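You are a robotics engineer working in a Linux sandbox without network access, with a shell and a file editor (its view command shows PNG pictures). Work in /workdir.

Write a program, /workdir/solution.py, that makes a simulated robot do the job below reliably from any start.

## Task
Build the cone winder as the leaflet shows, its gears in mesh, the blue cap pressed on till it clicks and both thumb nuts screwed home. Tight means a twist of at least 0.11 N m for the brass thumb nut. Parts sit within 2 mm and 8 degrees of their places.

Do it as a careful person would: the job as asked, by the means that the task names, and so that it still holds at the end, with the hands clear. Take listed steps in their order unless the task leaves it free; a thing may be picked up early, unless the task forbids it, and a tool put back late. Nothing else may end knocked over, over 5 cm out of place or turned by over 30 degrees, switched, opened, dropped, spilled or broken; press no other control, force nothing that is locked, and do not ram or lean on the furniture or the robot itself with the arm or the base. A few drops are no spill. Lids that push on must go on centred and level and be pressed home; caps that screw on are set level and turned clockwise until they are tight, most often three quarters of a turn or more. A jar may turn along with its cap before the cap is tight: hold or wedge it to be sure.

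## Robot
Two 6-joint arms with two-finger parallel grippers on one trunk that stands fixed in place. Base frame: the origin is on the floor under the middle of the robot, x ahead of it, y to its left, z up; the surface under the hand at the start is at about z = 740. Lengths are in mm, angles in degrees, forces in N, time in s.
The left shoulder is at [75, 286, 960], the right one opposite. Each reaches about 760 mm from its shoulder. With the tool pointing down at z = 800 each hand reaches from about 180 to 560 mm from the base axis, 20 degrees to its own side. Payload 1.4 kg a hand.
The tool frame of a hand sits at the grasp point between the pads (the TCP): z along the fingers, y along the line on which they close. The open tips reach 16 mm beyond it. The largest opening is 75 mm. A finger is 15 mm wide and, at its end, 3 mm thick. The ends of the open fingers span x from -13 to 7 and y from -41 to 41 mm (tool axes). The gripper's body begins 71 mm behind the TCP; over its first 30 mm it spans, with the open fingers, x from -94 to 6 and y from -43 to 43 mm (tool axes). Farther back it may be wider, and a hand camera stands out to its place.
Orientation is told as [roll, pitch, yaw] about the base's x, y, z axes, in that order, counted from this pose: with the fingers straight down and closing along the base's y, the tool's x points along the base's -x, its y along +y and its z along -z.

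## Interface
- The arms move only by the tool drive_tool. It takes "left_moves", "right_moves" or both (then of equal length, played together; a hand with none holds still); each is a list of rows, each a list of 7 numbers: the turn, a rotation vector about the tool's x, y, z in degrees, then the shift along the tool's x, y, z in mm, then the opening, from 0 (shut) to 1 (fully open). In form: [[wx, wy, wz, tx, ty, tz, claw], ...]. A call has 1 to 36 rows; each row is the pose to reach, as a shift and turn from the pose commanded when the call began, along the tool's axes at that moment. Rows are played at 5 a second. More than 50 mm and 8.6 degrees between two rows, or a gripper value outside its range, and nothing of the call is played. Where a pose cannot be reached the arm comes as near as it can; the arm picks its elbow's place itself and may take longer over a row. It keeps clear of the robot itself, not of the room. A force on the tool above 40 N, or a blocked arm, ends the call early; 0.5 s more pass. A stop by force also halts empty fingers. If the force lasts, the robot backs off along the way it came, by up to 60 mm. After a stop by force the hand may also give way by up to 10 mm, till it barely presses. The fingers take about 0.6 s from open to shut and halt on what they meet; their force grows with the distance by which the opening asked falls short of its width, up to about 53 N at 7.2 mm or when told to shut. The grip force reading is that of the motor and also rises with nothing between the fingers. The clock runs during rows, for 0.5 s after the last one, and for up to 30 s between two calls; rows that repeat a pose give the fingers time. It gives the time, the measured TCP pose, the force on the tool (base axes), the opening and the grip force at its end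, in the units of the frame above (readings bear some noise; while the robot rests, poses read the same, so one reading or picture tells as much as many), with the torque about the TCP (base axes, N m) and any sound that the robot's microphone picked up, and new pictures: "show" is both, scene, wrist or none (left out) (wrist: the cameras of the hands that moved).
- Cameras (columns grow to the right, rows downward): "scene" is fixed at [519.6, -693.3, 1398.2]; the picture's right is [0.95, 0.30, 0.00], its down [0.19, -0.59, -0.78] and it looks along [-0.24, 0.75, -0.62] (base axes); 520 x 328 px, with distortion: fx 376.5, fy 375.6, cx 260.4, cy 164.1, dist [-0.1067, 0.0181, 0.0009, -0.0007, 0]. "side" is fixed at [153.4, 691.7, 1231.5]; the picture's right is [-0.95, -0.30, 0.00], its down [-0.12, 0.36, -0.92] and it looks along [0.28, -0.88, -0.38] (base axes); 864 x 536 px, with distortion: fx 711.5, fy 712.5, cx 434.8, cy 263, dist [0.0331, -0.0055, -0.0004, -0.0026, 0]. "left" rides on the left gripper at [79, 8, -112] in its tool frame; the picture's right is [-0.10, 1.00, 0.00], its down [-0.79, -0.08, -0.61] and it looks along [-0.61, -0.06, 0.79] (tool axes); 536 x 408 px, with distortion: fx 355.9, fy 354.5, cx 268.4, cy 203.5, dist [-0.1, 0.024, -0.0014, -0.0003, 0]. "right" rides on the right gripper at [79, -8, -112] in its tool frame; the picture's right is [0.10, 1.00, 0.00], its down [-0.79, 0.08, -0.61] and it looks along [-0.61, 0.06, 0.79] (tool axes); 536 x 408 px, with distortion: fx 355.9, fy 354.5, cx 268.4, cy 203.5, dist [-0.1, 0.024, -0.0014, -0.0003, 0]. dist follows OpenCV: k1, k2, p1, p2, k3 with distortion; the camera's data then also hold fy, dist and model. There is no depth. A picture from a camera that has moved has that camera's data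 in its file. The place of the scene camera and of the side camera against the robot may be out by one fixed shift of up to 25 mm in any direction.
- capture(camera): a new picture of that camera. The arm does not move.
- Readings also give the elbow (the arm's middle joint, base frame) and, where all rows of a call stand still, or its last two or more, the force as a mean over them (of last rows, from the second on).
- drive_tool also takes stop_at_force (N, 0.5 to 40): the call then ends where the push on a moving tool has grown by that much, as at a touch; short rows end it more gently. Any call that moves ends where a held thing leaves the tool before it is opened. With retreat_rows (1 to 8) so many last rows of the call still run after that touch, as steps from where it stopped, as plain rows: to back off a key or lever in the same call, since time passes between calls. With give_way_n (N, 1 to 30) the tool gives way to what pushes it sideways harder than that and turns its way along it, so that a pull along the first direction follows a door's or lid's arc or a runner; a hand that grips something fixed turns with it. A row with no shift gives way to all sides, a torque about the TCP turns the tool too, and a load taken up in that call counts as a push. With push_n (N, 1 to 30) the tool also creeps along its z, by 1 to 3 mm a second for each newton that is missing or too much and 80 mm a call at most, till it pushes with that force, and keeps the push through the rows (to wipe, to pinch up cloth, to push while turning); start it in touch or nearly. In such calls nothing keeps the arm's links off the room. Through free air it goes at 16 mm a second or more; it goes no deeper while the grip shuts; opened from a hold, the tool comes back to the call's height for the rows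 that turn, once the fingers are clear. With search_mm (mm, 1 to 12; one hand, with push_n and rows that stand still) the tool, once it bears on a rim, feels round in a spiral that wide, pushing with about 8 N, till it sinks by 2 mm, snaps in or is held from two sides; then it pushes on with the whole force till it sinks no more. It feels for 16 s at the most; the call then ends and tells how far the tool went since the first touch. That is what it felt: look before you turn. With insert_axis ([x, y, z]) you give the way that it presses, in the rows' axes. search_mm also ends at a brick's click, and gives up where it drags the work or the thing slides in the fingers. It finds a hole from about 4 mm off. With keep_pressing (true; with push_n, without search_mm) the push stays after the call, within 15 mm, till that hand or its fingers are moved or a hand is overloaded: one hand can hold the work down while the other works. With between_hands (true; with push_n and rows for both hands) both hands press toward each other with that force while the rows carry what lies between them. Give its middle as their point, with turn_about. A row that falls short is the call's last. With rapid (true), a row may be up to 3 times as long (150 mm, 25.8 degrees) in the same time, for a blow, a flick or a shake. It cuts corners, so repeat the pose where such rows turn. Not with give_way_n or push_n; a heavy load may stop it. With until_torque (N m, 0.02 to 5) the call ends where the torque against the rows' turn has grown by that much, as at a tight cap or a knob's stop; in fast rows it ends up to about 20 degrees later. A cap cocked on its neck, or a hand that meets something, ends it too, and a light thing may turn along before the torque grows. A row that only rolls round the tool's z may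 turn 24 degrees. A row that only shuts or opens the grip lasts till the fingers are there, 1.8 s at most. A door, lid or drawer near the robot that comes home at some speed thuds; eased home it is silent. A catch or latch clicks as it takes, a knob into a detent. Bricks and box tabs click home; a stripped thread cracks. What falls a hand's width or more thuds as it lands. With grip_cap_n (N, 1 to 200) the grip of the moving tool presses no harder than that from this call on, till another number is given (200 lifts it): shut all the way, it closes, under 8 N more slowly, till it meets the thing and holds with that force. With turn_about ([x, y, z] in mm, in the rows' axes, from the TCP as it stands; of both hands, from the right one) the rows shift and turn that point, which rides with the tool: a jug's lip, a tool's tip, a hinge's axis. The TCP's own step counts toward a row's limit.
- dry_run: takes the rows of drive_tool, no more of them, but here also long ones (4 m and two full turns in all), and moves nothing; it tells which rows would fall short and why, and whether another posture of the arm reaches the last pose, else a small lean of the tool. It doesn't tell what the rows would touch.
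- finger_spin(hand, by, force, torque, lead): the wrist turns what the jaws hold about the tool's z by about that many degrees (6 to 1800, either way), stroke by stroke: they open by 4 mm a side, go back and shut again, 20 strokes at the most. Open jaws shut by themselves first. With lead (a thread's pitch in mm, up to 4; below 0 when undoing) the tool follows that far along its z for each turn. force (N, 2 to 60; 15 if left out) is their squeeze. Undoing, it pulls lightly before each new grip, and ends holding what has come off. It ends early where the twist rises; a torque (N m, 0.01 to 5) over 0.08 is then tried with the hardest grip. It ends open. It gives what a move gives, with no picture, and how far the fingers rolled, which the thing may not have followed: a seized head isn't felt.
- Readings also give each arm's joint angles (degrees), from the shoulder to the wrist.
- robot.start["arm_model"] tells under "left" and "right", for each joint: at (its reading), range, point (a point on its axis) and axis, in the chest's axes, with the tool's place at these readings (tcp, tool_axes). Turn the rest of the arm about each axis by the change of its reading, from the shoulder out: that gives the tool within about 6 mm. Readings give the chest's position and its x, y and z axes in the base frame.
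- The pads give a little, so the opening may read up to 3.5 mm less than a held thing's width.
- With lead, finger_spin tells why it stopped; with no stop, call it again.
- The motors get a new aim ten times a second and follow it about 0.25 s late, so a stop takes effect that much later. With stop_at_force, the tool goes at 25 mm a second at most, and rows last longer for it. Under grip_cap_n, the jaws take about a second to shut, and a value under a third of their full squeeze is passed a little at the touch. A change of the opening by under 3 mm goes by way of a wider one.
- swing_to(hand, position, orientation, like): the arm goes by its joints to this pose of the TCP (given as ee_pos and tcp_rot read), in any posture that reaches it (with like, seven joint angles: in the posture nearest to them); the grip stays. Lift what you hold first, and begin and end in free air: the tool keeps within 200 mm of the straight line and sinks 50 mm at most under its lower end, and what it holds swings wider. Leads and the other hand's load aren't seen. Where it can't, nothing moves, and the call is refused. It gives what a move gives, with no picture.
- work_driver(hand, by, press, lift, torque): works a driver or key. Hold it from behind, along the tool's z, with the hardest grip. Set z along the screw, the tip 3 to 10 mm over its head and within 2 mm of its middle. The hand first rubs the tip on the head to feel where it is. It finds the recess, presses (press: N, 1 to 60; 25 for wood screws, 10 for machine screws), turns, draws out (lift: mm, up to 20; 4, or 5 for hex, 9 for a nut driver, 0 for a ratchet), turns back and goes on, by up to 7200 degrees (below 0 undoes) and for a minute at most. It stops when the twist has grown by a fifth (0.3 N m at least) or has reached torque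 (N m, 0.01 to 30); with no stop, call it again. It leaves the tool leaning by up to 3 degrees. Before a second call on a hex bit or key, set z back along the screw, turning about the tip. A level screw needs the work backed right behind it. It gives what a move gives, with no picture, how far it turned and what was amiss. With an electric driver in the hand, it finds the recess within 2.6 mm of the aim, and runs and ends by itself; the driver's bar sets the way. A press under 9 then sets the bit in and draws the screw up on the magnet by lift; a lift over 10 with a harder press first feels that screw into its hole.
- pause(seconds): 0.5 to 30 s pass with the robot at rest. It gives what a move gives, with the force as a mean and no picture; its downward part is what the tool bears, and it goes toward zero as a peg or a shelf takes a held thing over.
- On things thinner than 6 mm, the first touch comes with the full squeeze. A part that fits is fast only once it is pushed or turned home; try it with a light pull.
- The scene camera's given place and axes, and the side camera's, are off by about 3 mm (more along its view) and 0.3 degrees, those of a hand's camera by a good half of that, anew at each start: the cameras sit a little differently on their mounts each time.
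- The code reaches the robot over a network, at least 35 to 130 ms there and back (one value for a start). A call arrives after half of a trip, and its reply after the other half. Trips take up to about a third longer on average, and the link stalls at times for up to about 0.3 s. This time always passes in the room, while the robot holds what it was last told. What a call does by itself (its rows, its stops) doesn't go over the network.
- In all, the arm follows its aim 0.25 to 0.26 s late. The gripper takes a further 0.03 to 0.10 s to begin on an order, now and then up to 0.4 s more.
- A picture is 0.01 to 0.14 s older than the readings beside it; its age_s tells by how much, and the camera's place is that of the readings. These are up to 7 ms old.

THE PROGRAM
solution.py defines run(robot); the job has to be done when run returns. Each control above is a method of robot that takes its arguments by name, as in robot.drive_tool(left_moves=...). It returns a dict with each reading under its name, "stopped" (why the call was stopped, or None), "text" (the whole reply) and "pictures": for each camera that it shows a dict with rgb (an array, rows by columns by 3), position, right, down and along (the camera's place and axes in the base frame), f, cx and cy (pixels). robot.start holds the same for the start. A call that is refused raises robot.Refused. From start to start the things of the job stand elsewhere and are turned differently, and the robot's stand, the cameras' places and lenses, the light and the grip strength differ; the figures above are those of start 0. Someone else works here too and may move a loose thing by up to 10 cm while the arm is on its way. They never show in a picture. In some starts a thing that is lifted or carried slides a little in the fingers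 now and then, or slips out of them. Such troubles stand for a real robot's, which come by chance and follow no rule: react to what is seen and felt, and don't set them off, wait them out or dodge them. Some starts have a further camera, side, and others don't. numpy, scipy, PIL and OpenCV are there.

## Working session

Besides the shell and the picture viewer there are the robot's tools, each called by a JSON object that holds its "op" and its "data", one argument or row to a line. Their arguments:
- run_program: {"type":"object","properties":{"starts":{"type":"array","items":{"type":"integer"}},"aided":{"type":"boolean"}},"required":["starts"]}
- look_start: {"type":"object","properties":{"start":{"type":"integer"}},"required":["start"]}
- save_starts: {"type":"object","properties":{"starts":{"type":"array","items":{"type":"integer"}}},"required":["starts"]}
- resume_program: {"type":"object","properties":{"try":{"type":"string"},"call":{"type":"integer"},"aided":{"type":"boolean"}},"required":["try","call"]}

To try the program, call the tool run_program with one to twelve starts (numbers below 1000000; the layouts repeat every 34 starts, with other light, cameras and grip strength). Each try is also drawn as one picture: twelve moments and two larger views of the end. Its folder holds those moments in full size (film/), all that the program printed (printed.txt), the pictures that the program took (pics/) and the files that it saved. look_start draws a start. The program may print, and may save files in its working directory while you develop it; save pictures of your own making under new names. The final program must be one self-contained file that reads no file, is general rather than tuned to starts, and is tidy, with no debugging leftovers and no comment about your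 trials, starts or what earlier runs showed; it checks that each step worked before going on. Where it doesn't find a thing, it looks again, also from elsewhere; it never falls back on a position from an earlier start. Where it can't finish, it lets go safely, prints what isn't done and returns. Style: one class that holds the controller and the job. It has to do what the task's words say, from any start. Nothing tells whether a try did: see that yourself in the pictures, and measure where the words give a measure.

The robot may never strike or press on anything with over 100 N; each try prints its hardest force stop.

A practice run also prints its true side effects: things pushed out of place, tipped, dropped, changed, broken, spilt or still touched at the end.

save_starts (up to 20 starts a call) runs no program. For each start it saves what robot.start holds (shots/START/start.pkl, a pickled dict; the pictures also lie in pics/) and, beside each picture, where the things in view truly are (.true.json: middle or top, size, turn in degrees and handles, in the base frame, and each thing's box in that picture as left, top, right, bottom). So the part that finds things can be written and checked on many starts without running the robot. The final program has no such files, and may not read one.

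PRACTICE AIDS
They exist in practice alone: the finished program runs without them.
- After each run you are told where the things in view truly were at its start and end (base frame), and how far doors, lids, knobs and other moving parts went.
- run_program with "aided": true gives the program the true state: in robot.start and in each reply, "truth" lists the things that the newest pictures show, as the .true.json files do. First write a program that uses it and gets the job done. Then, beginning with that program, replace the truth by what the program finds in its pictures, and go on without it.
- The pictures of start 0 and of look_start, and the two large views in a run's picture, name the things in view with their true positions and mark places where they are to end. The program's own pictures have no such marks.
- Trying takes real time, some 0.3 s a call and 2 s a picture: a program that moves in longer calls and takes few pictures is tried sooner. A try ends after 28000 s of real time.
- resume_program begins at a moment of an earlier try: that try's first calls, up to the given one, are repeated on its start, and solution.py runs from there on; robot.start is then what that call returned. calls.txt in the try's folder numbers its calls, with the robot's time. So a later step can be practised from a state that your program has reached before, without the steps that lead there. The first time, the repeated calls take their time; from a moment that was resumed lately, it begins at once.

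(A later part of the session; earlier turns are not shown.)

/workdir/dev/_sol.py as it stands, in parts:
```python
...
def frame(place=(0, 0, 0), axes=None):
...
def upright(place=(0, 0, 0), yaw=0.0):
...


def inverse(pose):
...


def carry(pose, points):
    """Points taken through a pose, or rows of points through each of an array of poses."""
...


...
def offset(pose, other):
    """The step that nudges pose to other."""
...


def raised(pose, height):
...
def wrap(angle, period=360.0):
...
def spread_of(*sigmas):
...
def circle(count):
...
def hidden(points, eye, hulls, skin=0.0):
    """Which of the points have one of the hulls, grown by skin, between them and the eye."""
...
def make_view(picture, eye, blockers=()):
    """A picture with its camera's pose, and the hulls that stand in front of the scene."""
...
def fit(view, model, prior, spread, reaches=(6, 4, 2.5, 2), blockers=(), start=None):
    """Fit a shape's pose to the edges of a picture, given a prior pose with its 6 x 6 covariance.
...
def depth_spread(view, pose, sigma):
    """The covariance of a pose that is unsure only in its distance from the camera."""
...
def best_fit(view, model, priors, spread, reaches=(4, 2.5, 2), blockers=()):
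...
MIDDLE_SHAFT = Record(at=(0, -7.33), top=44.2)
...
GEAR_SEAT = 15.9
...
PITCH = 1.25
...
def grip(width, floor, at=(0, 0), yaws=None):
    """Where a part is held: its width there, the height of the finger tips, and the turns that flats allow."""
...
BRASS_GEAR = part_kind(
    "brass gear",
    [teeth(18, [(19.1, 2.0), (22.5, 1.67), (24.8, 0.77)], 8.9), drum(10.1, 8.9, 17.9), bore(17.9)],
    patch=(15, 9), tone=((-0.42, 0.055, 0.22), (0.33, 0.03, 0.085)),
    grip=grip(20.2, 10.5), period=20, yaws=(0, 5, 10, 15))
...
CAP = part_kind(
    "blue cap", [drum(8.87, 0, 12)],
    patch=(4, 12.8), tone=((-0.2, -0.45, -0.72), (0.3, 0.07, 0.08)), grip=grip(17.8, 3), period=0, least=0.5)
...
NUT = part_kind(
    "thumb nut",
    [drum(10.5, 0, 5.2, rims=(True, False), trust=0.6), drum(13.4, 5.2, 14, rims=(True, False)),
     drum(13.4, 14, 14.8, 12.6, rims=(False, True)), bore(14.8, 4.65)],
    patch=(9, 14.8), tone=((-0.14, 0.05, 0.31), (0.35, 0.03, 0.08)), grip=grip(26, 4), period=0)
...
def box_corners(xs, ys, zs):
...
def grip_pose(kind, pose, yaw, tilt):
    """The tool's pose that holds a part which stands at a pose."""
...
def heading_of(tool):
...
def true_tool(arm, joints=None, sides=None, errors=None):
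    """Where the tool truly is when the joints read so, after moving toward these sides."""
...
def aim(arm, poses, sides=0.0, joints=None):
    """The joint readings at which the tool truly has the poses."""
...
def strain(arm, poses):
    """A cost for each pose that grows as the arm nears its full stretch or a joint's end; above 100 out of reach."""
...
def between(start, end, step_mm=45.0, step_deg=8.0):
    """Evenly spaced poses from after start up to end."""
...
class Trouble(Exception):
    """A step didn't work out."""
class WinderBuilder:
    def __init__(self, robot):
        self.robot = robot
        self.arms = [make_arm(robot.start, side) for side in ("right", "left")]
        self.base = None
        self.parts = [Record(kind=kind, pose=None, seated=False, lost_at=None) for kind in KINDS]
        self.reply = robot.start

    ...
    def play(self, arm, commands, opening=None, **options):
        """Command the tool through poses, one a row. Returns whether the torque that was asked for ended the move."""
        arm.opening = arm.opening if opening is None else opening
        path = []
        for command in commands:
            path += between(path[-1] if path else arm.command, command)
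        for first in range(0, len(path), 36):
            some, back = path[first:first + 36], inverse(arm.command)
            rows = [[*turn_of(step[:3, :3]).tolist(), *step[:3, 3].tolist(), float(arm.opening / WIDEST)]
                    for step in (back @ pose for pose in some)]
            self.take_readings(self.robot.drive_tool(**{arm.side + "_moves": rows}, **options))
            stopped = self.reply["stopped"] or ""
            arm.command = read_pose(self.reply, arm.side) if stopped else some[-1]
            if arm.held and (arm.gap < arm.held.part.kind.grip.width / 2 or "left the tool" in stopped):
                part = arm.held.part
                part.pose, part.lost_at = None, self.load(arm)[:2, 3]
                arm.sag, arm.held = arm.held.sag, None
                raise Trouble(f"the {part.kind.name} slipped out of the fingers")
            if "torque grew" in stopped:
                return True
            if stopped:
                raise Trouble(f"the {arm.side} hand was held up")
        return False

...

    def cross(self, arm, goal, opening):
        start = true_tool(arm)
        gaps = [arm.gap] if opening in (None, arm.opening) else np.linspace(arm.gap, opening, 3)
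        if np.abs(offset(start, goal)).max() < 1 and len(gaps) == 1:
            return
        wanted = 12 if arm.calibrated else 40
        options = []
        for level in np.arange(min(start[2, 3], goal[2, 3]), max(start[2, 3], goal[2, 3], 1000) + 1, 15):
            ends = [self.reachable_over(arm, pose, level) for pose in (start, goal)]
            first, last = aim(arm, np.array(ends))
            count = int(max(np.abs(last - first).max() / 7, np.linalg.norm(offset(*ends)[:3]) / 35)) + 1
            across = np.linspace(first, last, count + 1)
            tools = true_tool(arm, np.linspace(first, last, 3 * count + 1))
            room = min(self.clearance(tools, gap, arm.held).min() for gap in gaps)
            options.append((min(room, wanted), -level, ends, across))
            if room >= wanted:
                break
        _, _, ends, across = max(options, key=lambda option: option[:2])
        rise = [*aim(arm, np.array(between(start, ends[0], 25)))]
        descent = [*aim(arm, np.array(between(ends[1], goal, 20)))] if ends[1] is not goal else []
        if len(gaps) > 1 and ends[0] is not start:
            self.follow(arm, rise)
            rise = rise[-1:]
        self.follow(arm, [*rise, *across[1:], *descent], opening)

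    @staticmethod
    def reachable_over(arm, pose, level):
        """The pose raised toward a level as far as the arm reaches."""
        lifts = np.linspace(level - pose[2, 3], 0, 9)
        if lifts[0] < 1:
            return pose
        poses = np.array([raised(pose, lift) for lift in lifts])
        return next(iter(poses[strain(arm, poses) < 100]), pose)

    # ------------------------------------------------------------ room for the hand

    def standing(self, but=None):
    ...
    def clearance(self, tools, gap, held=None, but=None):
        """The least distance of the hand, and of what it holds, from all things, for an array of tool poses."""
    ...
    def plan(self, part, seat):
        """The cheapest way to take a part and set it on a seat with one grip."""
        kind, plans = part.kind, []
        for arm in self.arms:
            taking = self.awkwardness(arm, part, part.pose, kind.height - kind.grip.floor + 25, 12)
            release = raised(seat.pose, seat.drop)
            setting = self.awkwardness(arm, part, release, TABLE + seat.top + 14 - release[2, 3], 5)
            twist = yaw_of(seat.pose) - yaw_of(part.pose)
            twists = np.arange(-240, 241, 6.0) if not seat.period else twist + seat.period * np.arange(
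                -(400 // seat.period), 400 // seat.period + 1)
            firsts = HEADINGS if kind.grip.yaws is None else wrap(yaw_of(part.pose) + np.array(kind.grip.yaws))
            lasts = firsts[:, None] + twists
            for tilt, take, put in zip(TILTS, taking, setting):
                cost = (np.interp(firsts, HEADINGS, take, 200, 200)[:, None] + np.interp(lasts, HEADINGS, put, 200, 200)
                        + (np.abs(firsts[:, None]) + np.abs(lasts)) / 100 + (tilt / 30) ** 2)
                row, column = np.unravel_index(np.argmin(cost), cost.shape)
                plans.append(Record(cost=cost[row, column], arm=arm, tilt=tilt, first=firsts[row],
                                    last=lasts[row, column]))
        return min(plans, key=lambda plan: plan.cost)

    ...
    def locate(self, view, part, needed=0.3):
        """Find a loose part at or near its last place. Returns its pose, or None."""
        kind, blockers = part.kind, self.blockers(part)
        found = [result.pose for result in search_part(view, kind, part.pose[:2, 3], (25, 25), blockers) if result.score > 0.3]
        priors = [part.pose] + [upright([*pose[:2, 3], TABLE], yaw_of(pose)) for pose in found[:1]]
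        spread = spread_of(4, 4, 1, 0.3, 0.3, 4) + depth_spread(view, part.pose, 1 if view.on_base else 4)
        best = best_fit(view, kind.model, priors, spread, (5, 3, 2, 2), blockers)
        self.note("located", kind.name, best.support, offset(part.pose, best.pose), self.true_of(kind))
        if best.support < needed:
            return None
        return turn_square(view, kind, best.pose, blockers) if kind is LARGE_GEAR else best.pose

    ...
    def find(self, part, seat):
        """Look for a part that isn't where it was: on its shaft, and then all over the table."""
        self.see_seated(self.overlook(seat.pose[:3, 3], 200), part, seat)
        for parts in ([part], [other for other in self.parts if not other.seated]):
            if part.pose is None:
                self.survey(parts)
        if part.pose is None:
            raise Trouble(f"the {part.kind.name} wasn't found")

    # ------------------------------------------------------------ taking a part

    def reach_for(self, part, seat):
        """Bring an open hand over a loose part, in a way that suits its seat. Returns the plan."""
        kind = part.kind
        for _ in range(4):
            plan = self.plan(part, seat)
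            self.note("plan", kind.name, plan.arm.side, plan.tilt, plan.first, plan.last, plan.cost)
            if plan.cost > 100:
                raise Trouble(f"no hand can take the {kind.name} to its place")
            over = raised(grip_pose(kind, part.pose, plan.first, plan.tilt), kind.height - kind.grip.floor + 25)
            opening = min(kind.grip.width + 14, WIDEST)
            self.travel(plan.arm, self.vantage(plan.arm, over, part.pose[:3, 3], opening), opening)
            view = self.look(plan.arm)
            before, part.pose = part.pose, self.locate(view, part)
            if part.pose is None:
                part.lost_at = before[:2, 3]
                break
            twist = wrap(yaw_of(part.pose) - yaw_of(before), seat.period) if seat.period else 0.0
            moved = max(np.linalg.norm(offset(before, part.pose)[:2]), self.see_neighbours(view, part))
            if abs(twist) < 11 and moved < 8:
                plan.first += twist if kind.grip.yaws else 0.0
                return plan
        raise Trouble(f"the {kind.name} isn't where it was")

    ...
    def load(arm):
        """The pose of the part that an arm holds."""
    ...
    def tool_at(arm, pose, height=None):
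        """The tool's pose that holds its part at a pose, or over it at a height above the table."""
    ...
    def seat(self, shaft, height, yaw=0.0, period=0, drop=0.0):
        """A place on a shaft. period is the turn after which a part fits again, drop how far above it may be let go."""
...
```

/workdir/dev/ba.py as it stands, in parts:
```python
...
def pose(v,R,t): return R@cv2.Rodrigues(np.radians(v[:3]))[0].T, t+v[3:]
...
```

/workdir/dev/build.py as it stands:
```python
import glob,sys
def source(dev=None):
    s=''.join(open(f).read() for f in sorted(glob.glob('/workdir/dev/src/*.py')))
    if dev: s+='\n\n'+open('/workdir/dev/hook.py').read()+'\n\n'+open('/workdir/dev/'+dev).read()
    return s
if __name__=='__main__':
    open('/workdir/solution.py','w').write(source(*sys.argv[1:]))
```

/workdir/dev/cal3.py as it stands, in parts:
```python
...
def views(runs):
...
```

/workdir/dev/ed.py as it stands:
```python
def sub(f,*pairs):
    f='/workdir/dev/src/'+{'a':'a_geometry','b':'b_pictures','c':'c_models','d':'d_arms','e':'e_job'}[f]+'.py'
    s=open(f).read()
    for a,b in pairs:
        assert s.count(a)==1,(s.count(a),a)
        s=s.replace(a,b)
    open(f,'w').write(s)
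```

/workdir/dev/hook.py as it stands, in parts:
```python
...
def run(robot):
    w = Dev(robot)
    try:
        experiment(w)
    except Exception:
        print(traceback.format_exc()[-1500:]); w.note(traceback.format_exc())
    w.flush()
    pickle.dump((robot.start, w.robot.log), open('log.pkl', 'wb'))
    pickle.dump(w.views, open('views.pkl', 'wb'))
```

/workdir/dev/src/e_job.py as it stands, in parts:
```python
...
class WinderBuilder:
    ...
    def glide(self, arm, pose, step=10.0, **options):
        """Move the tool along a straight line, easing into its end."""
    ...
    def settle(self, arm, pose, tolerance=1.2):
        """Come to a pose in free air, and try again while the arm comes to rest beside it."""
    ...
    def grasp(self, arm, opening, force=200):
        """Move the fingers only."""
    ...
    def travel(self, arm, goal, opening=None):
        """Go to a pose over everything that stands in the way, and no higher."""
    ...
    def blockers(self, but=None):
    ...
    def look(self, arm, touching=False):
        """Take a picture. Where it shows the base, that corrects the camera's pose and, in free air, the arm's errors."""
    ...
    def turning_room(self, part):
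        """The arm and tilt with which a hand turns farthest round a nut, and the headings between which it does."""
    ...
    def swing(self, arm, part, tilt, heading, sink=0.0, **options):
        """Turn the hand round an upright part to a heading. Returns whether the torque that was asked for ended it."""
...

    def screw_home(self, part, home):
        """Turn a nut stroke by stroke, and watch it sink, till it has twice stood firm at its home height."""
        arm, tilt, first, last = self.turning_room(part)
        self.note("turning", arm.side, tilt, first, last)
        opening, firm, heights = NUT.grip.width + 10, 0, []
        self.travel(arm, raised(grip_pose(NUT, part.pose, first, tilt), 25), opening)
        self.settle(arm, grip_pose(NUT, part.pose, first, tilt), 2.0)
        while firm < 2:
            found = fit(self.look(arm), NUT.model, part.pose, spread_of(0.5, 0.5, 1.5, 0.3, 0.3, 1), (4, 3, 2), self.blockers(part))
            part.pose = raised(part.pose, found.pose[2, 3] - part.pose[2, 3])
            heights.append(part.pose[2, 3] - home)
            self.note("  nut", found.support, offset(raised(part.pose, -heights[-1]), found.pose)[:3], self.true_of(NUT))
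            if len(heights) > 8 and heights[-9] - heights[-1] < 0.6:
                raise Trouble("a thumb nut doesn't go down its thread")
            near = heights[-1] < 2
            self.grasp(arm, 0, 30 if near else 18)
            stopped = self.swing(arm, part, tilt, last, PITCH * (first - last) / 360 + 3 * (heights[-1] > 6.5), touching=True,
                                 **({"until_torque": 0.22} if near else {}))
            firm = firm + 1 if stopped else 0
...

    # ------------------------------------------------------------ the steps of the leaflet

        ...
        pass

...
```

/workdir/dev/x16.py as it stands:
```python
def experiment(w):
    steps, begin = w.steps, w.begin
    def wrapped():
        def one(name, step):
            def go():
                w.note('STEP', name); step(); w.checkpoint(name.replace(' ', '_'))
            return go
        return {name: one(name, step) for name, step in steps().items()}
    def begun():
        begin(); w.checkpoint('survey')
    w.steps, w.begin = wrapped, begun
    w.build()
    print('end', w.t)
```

```bash
cd /workdir/dev; cat > p1.py <<'E'
from ed import sub
s=open('src/e_job.py').read()
a=s.index('    def cross(self, arm, goal, opening):'); b=s.index('    @staticmethod\n    def reachable_over')
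s=s[:a]+'''    def cross(self, arm, goal, opening):
        start = true_tool(arm)
        gaps = [arm.gap] if opening in (None, arm.opening) else np.linspace(arm.gap, opening, 3)
        if np.abs(offset(start, goal)).max() < 1 and len(gaps) == 1:
            return
        wanted, best = 12 if arm.calibrated else 40, None
        for stops in self.routes(arm, start, goal):
            tools = true_tool(arm, joint_path(arm, stops, 3))
            room = np.min([self.clearance(tools, gap, arm.held) for gap in gaps], axis=0)
            route = Record(stops=stops, room=min(room.min(), wanted), at_ends=min(room[0], room[-1]))
            if best is None or route.room > best.room + (len(stops) > 2):
                best = route
            if best.room >= wanted or (len(stops) > 2 and best.room > route.at_ends - 2):
                break
        self.note("  route", len(best.stops), best.room, best.at_ends) if best.room < wanted or len(best.stops) > 2 else None
        if best.room < min(0, best.at_ends - 2):
            raise Trouble(f"the {arm.side} hand has no free way")
        rise = [*aim(arm, np.array(between(start, best.stops[0], 25)))]
        descent = [*aim(arm, np.array(between(best.stops[-1], goal, 20)))] if best.stops[-1] is not goal else []
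        if len(gaps) > 1 and best.stops[0] is not start:
            self.follow(arm, rise)
            rise = rise[-1:]
        self.follow(arm, [*rise, *joint_path(arm, best.stops)[1:], *descent], opening)
        if np.linalg.norm(offset(true_tool(arm), goal)[:3]) > 30:
            raise Trouble(f"the {arm.side} hand didn't get where it was sent")

    def routes(self, arm, start, goal):
        """Ways from over one pose to over another: the direct ones from low to high, then those round a corner."""
        for level in np.arange(min(start[2, 3], goal[2, 3]), max(start[2, 3], goal[2, 3], 1000) + 1, 15):
            first, last = (self.reachable_over(arm, pose, level) for pose in (start, goal))
            yield first, last
        corners = np.array([frame((*(far * way), 0)) @ end for far in (70, 150) for end in (last, first) for way in circle(8)])
        for corner in corners[strain(arm, corners) < 100]:
            yield first, self.reachable_over(arm, corner, 930), last

'''+s[b:]
open('src/e_job.py','w').write(s)
open('src/d_arms.py','a').write('''def joint_path(arm, stops, fineness=1):
    """Joint readings that lead through poses, in steps of a row or a part of it."""
    joints = aim(arm, np.array(stops))
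    path = [joints[0]]
    for first, last, start, end in zip(joints, joints[1:], stops, stops[1:]):
        count = int(max(np.abs(last - first).max() / 7, np.linalg.norm(offset(start, end)[:3]) / 35)) + 1
        path.extend(np.linspace(first, last, fineness * count + 1)[1:])
    return np.array(path)


''')
sub('e',
('seated=False, lost_at=None)','seated=False, lost_at=None, tried=[])'),
('part.pose, part.lost_at = None, self.load(arm)[:2, 3]\n','part.pose, part.lost_at, part.tried = None, self.load(arm)[:2, 3], []\n'),
('''        """The cheapest way to take a part and set it on a seat with one grip."""''','''        """The cheapest way to take a part and set it on a seat with one grip, unlike those that were tried in vain."""'''),
('''                row, column = np.unravel_index(np.argmin(cost), cost.shape)
                plans''','''                for old in part.tried:
                    alike = np.exp(-np.square((firsts[:, None] - old.first) / 25)) + np.exp(-np.square((lasts - old.last) / 25))
                    cost += (old.arm is arm) * np.exp(-np.square((tilt - old.tilt) / 12)) * alike
                row, column = np.unravel_index(np.argmin(cost), cost.shape)
                plans'''),
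('''                part.lost_at = before[:2, 3]
                break''','''                part.lost_at = before[:2, 3]
                part.tried.append(plan)
                break'''),
('''                plan.first += twist if kind.grip.yaws else 0.0
''','''                plan.first += twist if kind.grip.yaws else 0.0
                part.tried.append(plan)
'''),
('''            raise Trouble(f"the {part.kind.name} wasn't found")
''','''            raise Trouble(f"the {part.kind.name} wasn't found")
        if part.lost_at is not None and np.linalg.norm(part.pose[:2, 3] - part.lost_at) > 15:
            part.tried = []
'''),
('''        spread = spread_of(4, 4, 1, 0.3, 0.3, 4) + depth_spread(view, part.pose, 1 if view.on_base else 4)
        best = best_fit(view, kind.model, priors, spread, (5, 3, 2, 2), blockers)
''','''        unsure = 1 if view.on_base else 3
        spread = spread_of(4, 4, unsure, 0.3, 0.3, 4) + depth_spread(view, part.pose, unsure)
        best = best_fit(view, kind.model, priors, spread, (5, 3, 2, 2), blockers)
        if best.support < 0.45:
            priors = [best.pose, *(frame(step) @ part.pose for step in box_corners((-5, 0, 5), (-5, 0, 5), (-unsure, unsure)))]
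            best = best_fit(view, kind.model, priors, spread, (6, 4, 2.5, 2), blockers)
'''),
)
E
python p1.py; tail -c 900 src/d_arms.py | head -30; sed -i 's/\[-1500:\]/[-500:]/' hook.py
cat > t8.py <<'E'
from lib import *
class W(WinderBuilder):
    def __init__(s,p):
        s.__dict__.update(pickle.load(open(p,'rb')))
        import _sol
        for q,k in zip(s.parts,_sol.KINDS): q.kind=k; q.tried=[]
    def note(s,*a): print(*a)
    def true_of(s,k): return ''
    def follow(s,arm,path,opening=None,**k):
        T=true_tool(arm,np.array(path)); print(np.c_[T[::4,:3,3],[heading_of(t) for t in T[::4]]].round()); arm.joints=path[-1]
import _sol,sys,time
sys.modules['solution']=_sol
w=W('/workdir/runs/026_start53/ck_small_gear.pkl')
part=w.part(BRASS_GEAR); seat=w.seat(MIDDLE_SHAFT,GEAR_SEAT,period=20); p=w.plan(part,seat); print(p.tilt,p.first,p.last,p.cost)
arm=p.arm; g=grip_pose(BRASS_GEAR,part.pose,p.first,p.tilt); arm.joints=aim(arm,raised(g,20)[None])[0]; arm.gap=20; arm.held=Record(part=part,pose=inverse(g)@part.pose)
goal=seat.pose; twist = wrap(p.last - heading_of(w.tool_at(arm, goal))); goal = goal @ upright(yaw=twist - wrap(twist, seat.period))
t=time.time(); w.cross(arm,w.tool_at(arm,goal,seat.top+14),None); print(time.time()-t)
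d='026_start58'
w=W('/workdir/runs/%s/ck_crank.pkl'%d)
L=pickle.load(open('/workdir/runs/%s/log.pkl'%d,'rb'))[1]
for r in pickle.load(open('/workdir/runs/%s/views.pkl'%d,'rb')):
    if r['n'] not in (30,33,45): continue
    v=make_view(L[r['call']][2]['pictures'][r['side']],r['eye'],r['blockers']); v.on_base=False
    w.locate(v,w.part(CAP))
E
export OMP_NUM_THREADS=1 OPENBLAS_NUM_THREADS=1; python t8.py
```

```text
.985, 0.99), (0, 1, 5, 200)) + np.interp(room, (3, 5, 15), (200, 3, 0))
            + 200 * missed)


def between(start, end, step_mm=45.0, step_deg=8.0):
    """Evenly spaced poses from after start up to end."""
    step = offset(start, end)
    count = max(1, int(np.ceil(max(np.linalg.norm(step[:3]) / step_mm, np.linalg.norm(step[3:]) / step_deg))))
    return [nudge(start, step * k / count) for k in range(1, count + 1)]


def joint_path(arm, stops, fineness=1):
    """Joint readings that lead through poses, in steps of a row or a part of it."""
    joints = aim(arm, np.array(stops))
    path = [joints[0]]
    for first, last, start, end in zip(joints, joints[1:], stops, stops[1:]):
        count = int(max(np.abs(last - first).max() / 7, np.linalg.norm(offset(start, end)[:3]) / 35)) + 1
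        path.extend(np.linspace(first, last, fineness * count + 1)[1:])


0.0 -96.0 123.69174933933718 6.104646393617731
  route 3 12 14.296814840199584
[[ 576. -276.  804.  -96.]
 [ 561. -252.  847.  -80.]
 [ 529. -217.  861.  -47.]
 [ 501. -194.  876.  -15.]
 [ 482. -176.  889.   18.]
 [ 472. -157.  903.   50.]
 [ 466. -131.  915.   83.]
 [ 459.  -96.  927.  115.]
 [ 511.  -84.  869.  124.]]
1.9148368835449219
located blue cap 0.8301717656535713 [-2.83  4.15  3.85  0.02  0.03  0.  ] 
located blue cap 0.825623609536374 [-0.84  5.6   4.99  0.02  0.02  0.  ] 
located blue cap 0.8119909855196733 [0.61 5.6  4.65 0.02 0.02 0.  ] 
```

```bash
cd /workdir/dev; python build.py x16.py
```

```text
(no output)
```

{"op": "run_program", "data": {
  "starts": [53,58],
  "aided": true
}}

```text
start 53: the program ran to its end; ended at 796 s after 446 calls; force stops 0; side effects: none; picture: runs/027_start53/film.png
truly, at the start (base frame, mm): large gear wheel middle [556.0, 114.0, 763.0], turned -126.0 degrees; brass gear wheel middle [564.0, -271.0, 749.0], turned -110.0 degrees; small gear wheel middle [488.0, -243.0, 762.0], turned -122.0 degrees; crank handle middle [459.0, 98.0, 766.0], turned -67.0 degrees; cone plate middle [386.0, -97.0, 746.0], turned -81.0 degrees; winding cone middle [309.0, -212.0, 770.0], turned -96.0 degrees; yarn guide middle [468.0, -307.0, 787.0], turned -123.0 degrees; brass thumb nut middle [315.0, -90.0, 747.0], turned -84.0 degrees; brass thumb nut middle [375.0, 2.0, 747.0], turned -82.0 degrees; blue cap middle [295.0, -27.0, 747.0], turned -80.0 degrees; black peg middle [430.0, 215.0, 761.0], turned -90.0 degrees; black peg middle [430.0, 255.0, 761.0], turned -90.0 degrees; black peg middle [470.0, 215.0, 761.0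], turned -90.0 degrees; black peg middle [470.0, 255.0, 761.0], turned -90.0 degrees; black peg middle [430.0, 295.0, 761.0], turned -90.0 degrees; black peg middle [510.0, 215.0, 761.0], turned -90.0 degrees
truly, at the end (base frame, mm): large gear wheel middle [515.0, -24.0, 779.0], turned -179.0 degrees; brass gear wheel middle [515.0, -85.0, 765.0], turned 116.0 degrees; small gear wheel middle [515.0, -123.0, 778.0], turned -125.0 degrees; crank handle middle [515.0, 1.0, 816.0], turned -89.0 degrees; cone plate middle [515.0, -122.0, 796.0], turned -35.0 degrees; winding cone middle [515.0, -123.0, 832.0], turned -61.0 degrees; yarn guide middle [473.0, -164.0, 801.0], turned 90.0 degrees; brass thumb nut middle [515.0, -123.0, 870.0], turned -106.0 degrees; brass thumb nut middle [515.0, -24.0, 810.0], turned -82.0 degrees; blue cap middle [515.0, -85.0, 782.0], turned 47.0 degrees; black peg middle [430.0, 295.0, 761.0], turned -90.0 degrees; black peg middle [430.0, 255.0, 761.0], turned -90.0 degrees; black peg middle [470.0, 295.0, 761.0], turned -90.0 degrees; black peg middle [430.0, 215.0, 761.0], turned -90.0 degrees; black peg middle [470.0, 255.0, 761.0], turned -90.0 degrees; black peg middle [510.0, 295.0, 761.0], turned -90.0 degrees
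end 796.0

start 58: the program ran to its end; ended at 598 s after 356 calls; force stops 0; side effects: none; picture: runs/027_start58/film.png
truly, at the start (base frame, mm): large gear wheel middle [577.0, 159.0, 763.0], turned -89.0 degrees; brass gear wheel middle [606.0, -188.0, 749.0], turned -82.0 degrees; small gear wheel middle [515.0, -181.0, 762.0], turned -87.0 degrees; crank handle middle [474.0, 67.0, 766.0], turned -117.0 degrees; cone plate middle [388.0, -126.0, 746.0], turned -100.0 degrees; winding cone middle [496.0, -250.0, 770.0], turned -114.0 degrees; yarn guide middle [548.0, -315.0, 787.0], turned -110.0 degrees; brass thumb nut middle [382.0, 77.0, 747.0], turned -67.0 degrees; brass thumb nut middle [412.0, -29.0, 747.0], turned -92.0 degrees; blue cap middle [400.0, 194.0, 747.0], turned -83.0 degrees; black peg middle [480.0, 305.0, 761.0], turned -90.0 degrees; black peg middle [480.0, 265.0, 761.0], turned -90.0 degrees; black peg middle [480.0, 345.0, 761.0], turned -90.0 degrees; black peg middle [520.0, 305.0, 761.0], turned -90.0 degrees; black peg middle [520.0, 265.0, 761.0], turned -90.0 degrees; black peg middle [520.0, 345.0, 761.0], turned -90.0 degrees
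truly, at the end (base frame, mm): large gear wheel middle [565.0, 26.0, 779.0], turned -90.0 degrees; brass gear wheel middle [565.0, -34.0, 765.0], turned -72.0 degrees; small gear wheel middle [565.0, -73.0, 778.0], turned -88.0 degrees; crank handle middle [565.0, 52.0, 815.0], turned -90.0 degrees; cone plate middle [565.0, -73.0, 796.0], turned -88.0 degrees; winding cone middle [565.0, -73.0, 832.0], turned -113.0 degrees; yarn guide middle [548.0, -315.0, 787.0], turned -110.0 degrees; brass thumb nut middle [382.0, 77.0, 747.0], turned -67.0 degrees; brass thumb nut middle [565.0, 26.0, 811.0], turned -156.0 degrees; blue cap middle [565.0, -35.0, 782.0], turned -129.0 degrees; black peg middle [480.0, 345.0, 761.0], turned -90.0 degrees; black peg middle [480.0, 305.0, 761.0], turned -90.0 degrees; black peg middle [480.0, 265.0, 761.0], turned -90.0 degrees; black peg middle [520.0, 345.0, 761.0], turned -90.0 degrees; black peg middle [520.0, 305.0, 761.0], turned -90.0 degrees; black peg middle [520.0, 265.0, 761.0], turned -90.0 degrees
Stopped, as a thumb nut doesn't go down its thread. Not done: nut over the crank, nut over the cone, yarn guide.
end 598.0
```

```bash
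cd /workdir/runs; python ../dev/brief.py 027; sed -n '/STEP nut over the crank/,$p' 027_start58/log.txt | grep -v "look" | cut -c1-170 | head -70
```

```text
027_start53 791/942 small:r25 x (.58 0.2) brass:r0 x (.63 0.1) large:l30 l30 x (.73 0.1) crank:l25 x (.51 1.1) cap:r0 x (.70 -0.1) plate:r25 x (.56 -0.3) cone:r20 x (.61 0.6) n.crank:r30 xxo (.55 0.3) n.cone:r20 x (.63 0.1) guide:r0 x (.48 0.4)
027_start58 593/736 small:r30 x (.53 -0.2) brass:r40 x (.57 0.8) large:l30 x (.68 0.6) crank:l30 xo (.55 0.7) cap:r35 x (.54 -0.7) plate:r30 x (.50 -0.5) cone:r30 x (.64 0.5) n.crank:l35 x (.52 -0.1)
    [265 411/519] TROUBLE a thumb nut doesn't go down its thread
    [310 495/602] TROUBLE a thumb nut doesn't go down its thread
    [355 593/736] TROUBLE a thumb nut doesn't go down its thread
[201 290/386] STEP nut over the crank
[201 290/391] plan thumb nut left 35.00 0.00 -12.00 1.64
[204 303/401] located thumb nut 0.59 [ 1.8 -1.3 -0.7 -0.1 -0.  -0. ] T382,77,747 y-67 t0 f740;412,-29,747 y-92 t0 f740
[208 307/406] at grip 0.71 [-0.3 -1.6  0.7 -0.1  0.1  0.1]
[212 311/412] held 25.80 0.75 52.78 [ 0.  -0.2  0.3 -0.  -0.4  0. ] T382,77,747 y-67 t0 f740;411,-30,767 y-92 t0 f760
[214 314/415] held 25.80 0.67 47.14 [ 0.  -0.  -0.1  0.1  0.4  0. ] T382,77,747 y-67 t0 f740;561,25,839 y-104 t0 f832
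[217 318/421]   hole 0 0 [0.8 0.4] [2.6 0.7] 5.45
[218 319/422]   lowered to 70.50 [ 2.4  0.3 -1.2 -0.3 -0.2 -0. ] [-5.2, 2.2, -3.0] 25.80
[221 322/426] seated thumb nut 0.52 44.77 [  0.3   0.3  -0.1   0.1   0.3 -11.9] T382,77,747 y-67 t0 f740;565,26,818 y-104 t0 f810
[221 322/427] turning right 45.00 84.00 -18.00
[225 334/436]   nut 0.00 [0.  0.  7.3] T382,77,747 y-67 t0 f740;565,26,818 y-104 t0 f810
[230 343/445]   nut 0.00 [0.  0.  7.3] T382,77,747 y-67 t0 f740;565,26,817 y153 t0 f810
[235 353/455]   nut 0.00 [0.  0.  7.3] T382,77,747 y-67 t0 f740;565,26,817 y51 t0 f810
[240 363/466]   nut 0.00 [0.  0.  7.3] T382,77,747 y-67 t0 f740;565,26,817 y-40 t0 f809
[245 372/476]   nut 0.00 [0.  0.  7.3] T382,77,747 y-67 t0 f740;565,26,816 y-130 t0 f809
[250 383/485]   nut 0.00 [0.  0.  7.3] T382,77,747 y-67 t0 f740;565,26,816 y140 t0 f809
[255 392/495]   nut 0.00 [0.  0.  7.3] T382,77,747 y-67 t0 f740;565,26,816 y50 t0 f808
[260 402/508]   nut 0.00 [0.  0.  7.3] T382,77,747 y-67 t0 f740;565,26,816 y-40 t0 f808
[265 411/519]   nut 0.00 [0.  0.  7.3] T382,77,747 y-67 t0 f740;565,26,815 y-130 t0 f808
[265 411/519] TROUBLE a thumb nut doesn't go down its thread
[267 414/522] turning right 45.00 84.00 -18.00
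[270 417/525]   nut 0.00 [0.  0.  7.3] T382,77,747 y-67 t0 f740;565,26,815 y-130 t0 f808
[275 427/535]   nut 0.00 [0.  0.  7.3] T382,77,747 y-67 t0 f740;565,26,815 y140 t0 f807
[280 437/545]   nut 0.00 [0.  0.  7.3] T382,77,747 y-67 t0 f740;565,26,815 y50 t0 f807
[285 447/555]   nut 0.00 [0.  0.  7.3] T382,77,747 y-67 t0 f740;565,26,814 y-40 t0 f807
[290 456/564]   nut 0.00 [0.  0.  7.3] T382,77,747 y-67 t0 f740;565,26,814 y-129 t0 f806
[295 466/574]   nut 0.00 [0.  0.  7.3] T382,77,747 y-67 t0 f740;565,26,814 y140 t0 f806
[300 476/583]   nut 0.00 [0.  0.  7.3] T382,77,747 y-67 t0 f740;565,26,813 y45 t0 f806
[305 485/592]   nut 0.00 [0.  0.  7.3] T382,77,747 y-67 t0 f740;565,26,813 y-46 t0 f806
[310 495/602]   nut 0.00 [0.  0.  7.3] T382,77,747 y-67 t0 f740;565,26,813 y-146 t0 f805
[310 495/602] TROUBLE a thumb nut doesn't go down its thread
[312 498/605] turning right 45.00 84.00 -18.00
[315 501/608]   nut 0.00 [0.  0.  7.3] T382,77,747 y-67 t0 f740;565,26,813 y-146 t0 f805
[320 511/617]   nut 0.00 [0.  0.  7.3] T382,77,747 y-67 t0 f740;565,26,812 y112 t0 f805
[325 521/630]   nut 0.00 [0.  0.  7.3] T382,77,747 y-67 t0 f740;565,26,812 y9 t0 f804
[330 531/644]   nut 0.00 [0.  0.  7.3] T382,77,747 y-67 t0 f740;565,26,812 y-86 t0 f804
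[335 540/659]   nut 0.00 [0.  0.  7.3] T382,77,747 y-67 t0 f740;565,26,811 y-175 t0 f804
[340 556/682]   nut 0.00 [0.  0.  7.3] T382,77,747 y-67 t0 f740;565,26,811 y-177 t0 f804
[345 567/696]   nut 0.00 [0.  0.  7.3] T382,77,747 y-67 t0 f740;565,26,811 y-179 t0 f804
[350 582/721]   nut 0.00 [0.  0.  7.3] T382,77,747 y-67 t0 f740;565,26,811 y-151 t0 f804
[355 593/736]   nut 0.00 [0.  0.  7.3] T382,77,747 y-67 t0 f740;565,26,811 y-156 t0 f804
[355 593/736] TROUBLE a thumb nut doesn't go down its thread
```

View /workdir/runs/027_start53/film.png

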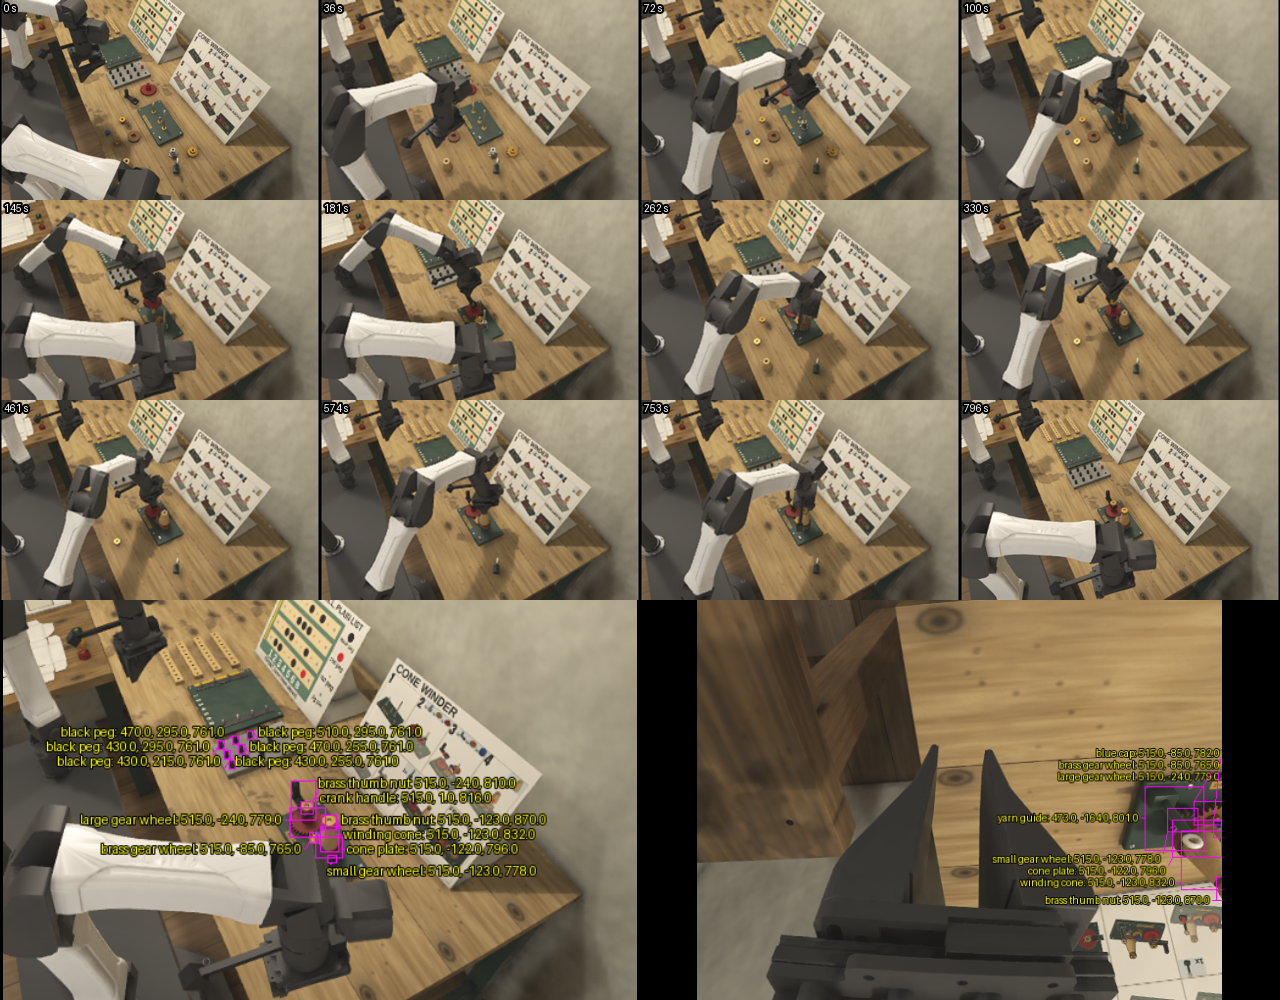

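```bash
cd /workdir/dev; grep "look" ../runs/027_start58/log.txt | sed -n '42,48p' | cut -c1-150; python sheet.py 027_start58 45,46 100,816,200,900 0.7; sed -n '/STEP nut over the crank/,$p' ../runs/027_start53/log.txt | grep -E "turning|  nut|torque" | cut -c1-150 | awk 'NR%3==1 || /turning|torque/' | head -40
```

```text
[176 257/345]   look 42 r [556.1 -82.6 830.5] h36.1 t-30.0 base True 0.69 102 [-0.9 -0.1 -0.3  0.   0.1  0. ] sd [0.1 0.2 0.2]
[179 264/353]   look 43 r [ 444.7 -251.4  847.4] h0.3 t-30.2 base False 0.41 30 [-2.  -1.3 -2.9 -0.3 -0.2  0. ] sd [0.9 0.6 0.6]
[184 270/359]   look 44 r [ 482.  -256.6  759.4] h-0.1 t-29.7 base False 0.11 3 [-0.3  0.  -0.3 -0.   0.   0. ] sd [0.7 0.5 0.5]
[187 272/363]   look 45 r [ 481.5 -256.7  777.2] h-0.1 t-29.1 base False 0.44 20 [-0.8 -0.4 -1.6 -0.2  0.1  0. ] sd [1.1 0.7 0.5]
[189 275/367]   look 46 r [488.1 -78.8 910.9] h0.4 t-29.3 base True 0.71 48 [ 0.1 -0.6  0.  -0.   0.1 -0.1] sd [0.3 0.2 0.3]
[191 277/370]   look 47 r [549.2 -75.7 912. ] h-0.2 t-29.7 base True 0.74 42 [ 0.2 -0.6 -0.1 -0.  -0.  -0. ] sd [0.3 0.2 0.4]
[201 290/386]   look 48 r [529.5 -77.7 888.3] h-0.1 t-27.8 base True 0.65 33 [-0.6 -0.1 -0.6 -0.   0.1 -0. ] sd [0.3 0.2 0.3]
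[212 327/429] turning right 35.00 96.00 -30.00
[226 357/456]   nut 0.60 [ 0.4 -0.2  5.6] T315,-90,747 y-84 t0 f740;515,-24,817 y37 t0 f809
[241 390/492]   nut 0.60 [ 0.5 -0.1  4.3] T315,-90,747 y-84 t0 f740;515,-24,816 y13 t0 f808
[256 423/528]   nut 0.66 [ 0.4 -0.   3.2] T315,-90,747 y-84 t0 f740;515,-24,814 y-4 t0 f807
[271 456/561]   nut 0.66 [0.5 0.  1.8] T315,-90,747 y-84 t0 f740;515,-24,813 y-21 t0 f806
[286 488/594]   nut 0.71 [0.5 0.1 0.6] T315,-90,747 y-84 t0 f740;515,-24,812 y-36 t0 f804
[301 520/636]   nut 0.64 [ 0.6  0.2 -0.8] T315,-90,747 y-84 t0 f740;515,-24,810 y-50 t0 f803
[303 523/641]   ROBOT ['stopped in row 6 (right hand): the torque grew by the amount asked; the commanded pose is now the measured one']
[308 530/651]   ROBOT ['stopped in row 5 (right hand): the torque grew by the amount asked; the commanded pose is now the measured one']
[331 561/701] turning right 25.00 90.00 -48.00
[339 579/723]   nut 0.55 [ 0.4 -0.   6.5] T515,-123,877 y174 t0 f870;515,-24,810 y-82 t0 f803
[354 614/761]   nut 0.61 [ 0.3 -0.1  5. ] T515,-123,876 y113 t0 f868;515,-24,810 y-82 t0 f803
[369 647/797]   nut 0.62 [ 0.5 -0.1  3.4] T515,-123,874 y64 t0 f867;515,-24,810 y-82 t0 f803
[384 682/828]   nut 0.62 [ 0.4 -0.1  2.1] T515,-123,873 y19 t0 f866;515,-24,810 y-82 t0 f803
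[399 715/860]   nut 0.63 [ 0.4 -0.1  0.7] T515,-123,872 y-26 t0 f864;515,-24,810 y-82 t0 f803
[414 749/891]   nut 0.65 [ 0.5 -0.  -0.7] T515,-123,870 y-71 t0 f863;515,-24,810 y-82 t0 f803
[416 753/896]   ROBOT ['stopped in row 7 (right hand): the torque grew by the amount asked; the commanded pose is now the measured one']
[421 758/902]   ROBOT ['stopped in row 3 (right hand): the torque grew by the amount asked; the commanded pose is now the measured one']
```

View /workdir/view/t.png

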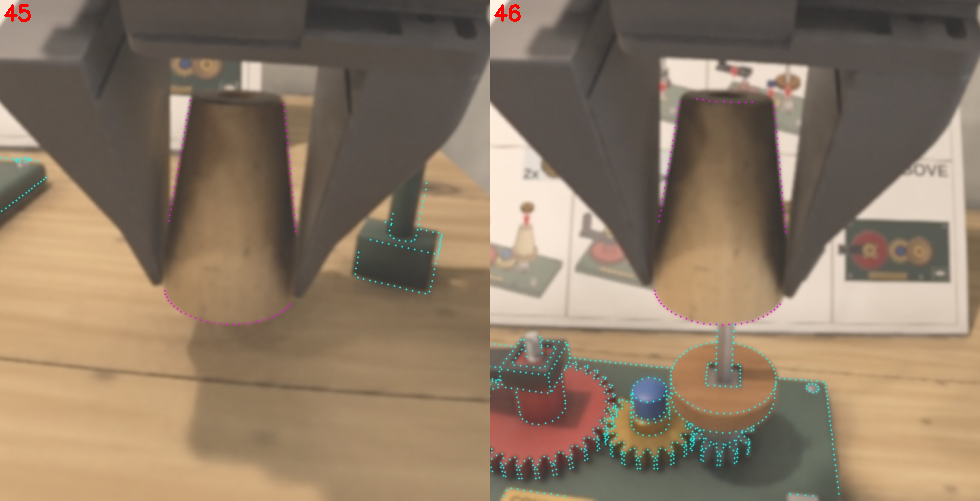

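```bash
cd /workdir/dev; grep "look" ../runs/027_start58/log.txt | sed -n '54,56p' | cut -c1-150; python sheet.py 027_start58 55,56 100,816,200,900 0.6
```

```text
[225 334/436]   look 54 r [560.4  16.8 832.2] h83.7 t-44.7 base False 0.50 13 [ 0.5 -0.2 -0.2 -0.1 -0.1 -0. ] sd [0.2 0.7 0.5]
[230 343/445]   look 55 r [556.6  17.1 827.4] h84.0 t-44.6 base True 0.56 23 [-0.3 -0.3 -0.   0.   0.   0. ] sd [0.2 0.6 0.5]
[235 353/455]   look 56 r [558.   15.9 827.2] h83.9 t-44.3 base True 0.55 18 [ 0.5  0.1 -0.  -0.  -0.  -0. ] sd [0.2 0.6 0.5]
```

View /workdir/view/t.png

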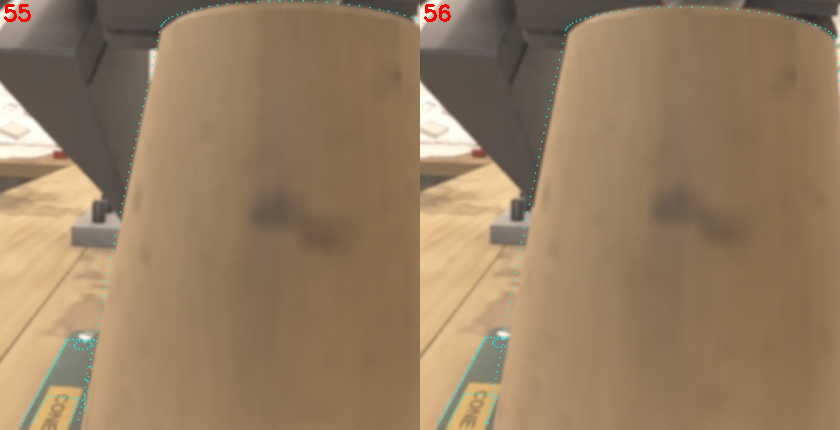

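```bash
cd /workdir/dev; cat > p2.py <<'E'
from ed import sub
s=open('src/e_job.py').read()
a=s.index('    def screw_home(self'); b=s.index('    # ------------------------------------------------------------ the steps')
s=s[:a]+'''    def clear_heading(self, arm, part, tilt, headings):
        """The first of the headings from which the camera of a hand round a part sees the most of it."""
        eyes = np.array([grip_pose(part.kind, part.pose, heading, tilt) @ arm.mount for heading in headings])[:, :3, 3]
        rim = carry(part.pose, np.c_[0.7 * part.kind.grip.width * circle(8), np.full(8, part.kind.height)])
        return headings[np.argmin(sum(hidden(eyes, point, self.blockers(part)) for point in rim))]

    def screw_home(self, part, home):
        """Turn a nut stroke by stroke, and watch it sink, till it has stood firm at its home height more than once."""
        arm, tilt, first, last = self.turning_room(part)
        watch = self.clear_heading(arm, part, tilt, np.arange(first, last - 1, -6))
        self.note("turning", arm.side, tilt, first, last, watch)
        opening, lead, firm, heights = NUT.grip.width + 10, PITCH * (first - last) / 360, 0, []
        self.travel(arm, raised(grip_pose(NUT, part.pose, watch, tilt), 25), opening)
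        self.settle(arm, grip_pose(NUT, part.pose, watch, tilt), 2.0)
        while True:
            found = fit(self.look(arm), NUT.model, part.pose, spread_of(0.5, 0.5, 1.5, 0.3, 0.3, 1), (4, 3, 2), self.blockers(part))
            height = found.pose[2, 3] - home if found.support > 0.3 else max(part.pose[2, 3] - home - lead, 0)
            part.pose = raised(part.pose, home + height - part.pose[2, 3])
            heights.append(height)
            self.note("  nut", found.support, offset(raised(part.pose, -height), found.pose)[:3], self.true_of(NUT))
            if firm >= (2 if height < 0.4 else 4):
                break
            if len(heights) > 10 and heights[-11] - height < 0.6:
                raise Trouble("a thumb nut doesn't go down its thread")
            if watch != first:
                self.swing(arm, part, tilt, first)
            self.grasp(arm, 0, 30 if height < 2 else 18)
            stopped = self.swing(arm, part, tilt, last, lead + 3 * (height > 6.5), touching=True,
                                 **({"until_torque": 0.22} if height < 2 else {}))
            firm = firm + 1 if stopped else 0
            self.grasp(arm, opening)
            self.swing(arm, part, tilt, watch)
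        self.glide(arm, raised(true_tool(arm), 25))

'''+s[b:]
open('src/e_job.py','w').write(s)
E
python p2.py; cd ../runs; grep -l "slipped out" 0[12]*/log.txt | while read f; do echo $f; grep -B3 -m2 "slipped out" $f | cut -c1-210; done 2>/dev/null | head -60
```

```text
022_start39/log.txt
[24 78/169]   look 9 r [ 502.9 -175.8  784.7] h-0.0 t-14.2 base True 0.65 43 [ 0.5 -0.2  0.5  0.  -0.  -0. ] sd [0.3 0.2 0.3]
[24 78/169] held 20.10 0.15 30.10 [-0.4 -0.9 -0.1  0.4  1.1 -0.7] [ 502.  -176.8  754.4    1.6    1.6   83. ] [([493.0, -173.0, 763.0], -104.0, 0, [741.0, 784.0])]
[25 81/172]   ROBOT ['stopped in row 8 (right hand): the held thing left the tool; the commanded pose is now the measured one']
[25 81/172] TROUBLE small gear the small gear slipped out of the fingers
026_start56/log.txt
[50 100/292]   look 14 r [ 516.5 -236.9  783.7] h6.2 t-9.5 base False 0.59 9 [-0.2 -0.3 -0.5 -0.   0.   0. ] sd [0.5 0.5 0.6]
[50 100/292] held 20.90 0.51 107.09 [ 0.   0.1 -0.2  0.   0.2 -0.1] T527,-248,766 y-92 t0 f756
[51 102/294]   ROBOT ['stopped in row 7 (right hand): the held thing left the tool; the commanded pose is now the measured one']
[51 102/294] TROUBLE the brass gear slipped out of the fingers
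026_start57/log.txt
[74 139/333] held 24.10 0.28 110.33 [-0.4  0.2  0.6  0.1 -1.2 -0.6] T556,110,768 y-68 t1 f744
[74 139/338]   wider 0.66 264.61 [ 0.4 -0.  -0.1 -0.  -0.9  5.1]
[75 144/344]   ROBOT ['stopped in row 7 (left hand): the held thing left the tool; the commanded pose is now the measured one']
[75 144/344] TROUBLE the large gear slipped out of the fingers
026_start59/log.txt
[24 66/227] held 21.50 0.48 84.19 [ 1.1  0.   0.8  0.1 -1.   0.4] T498,-168,777 y-95 t1 f755
[24 66/237]   wider 0.47 83.64 [ 1.4  0.1  0.6  0.2 -0.9  0.6]
[25 70/242]   ROBOT ['heard: thud']
[25 70/242] TROUBLE the small gear slipped out of the fingers
```

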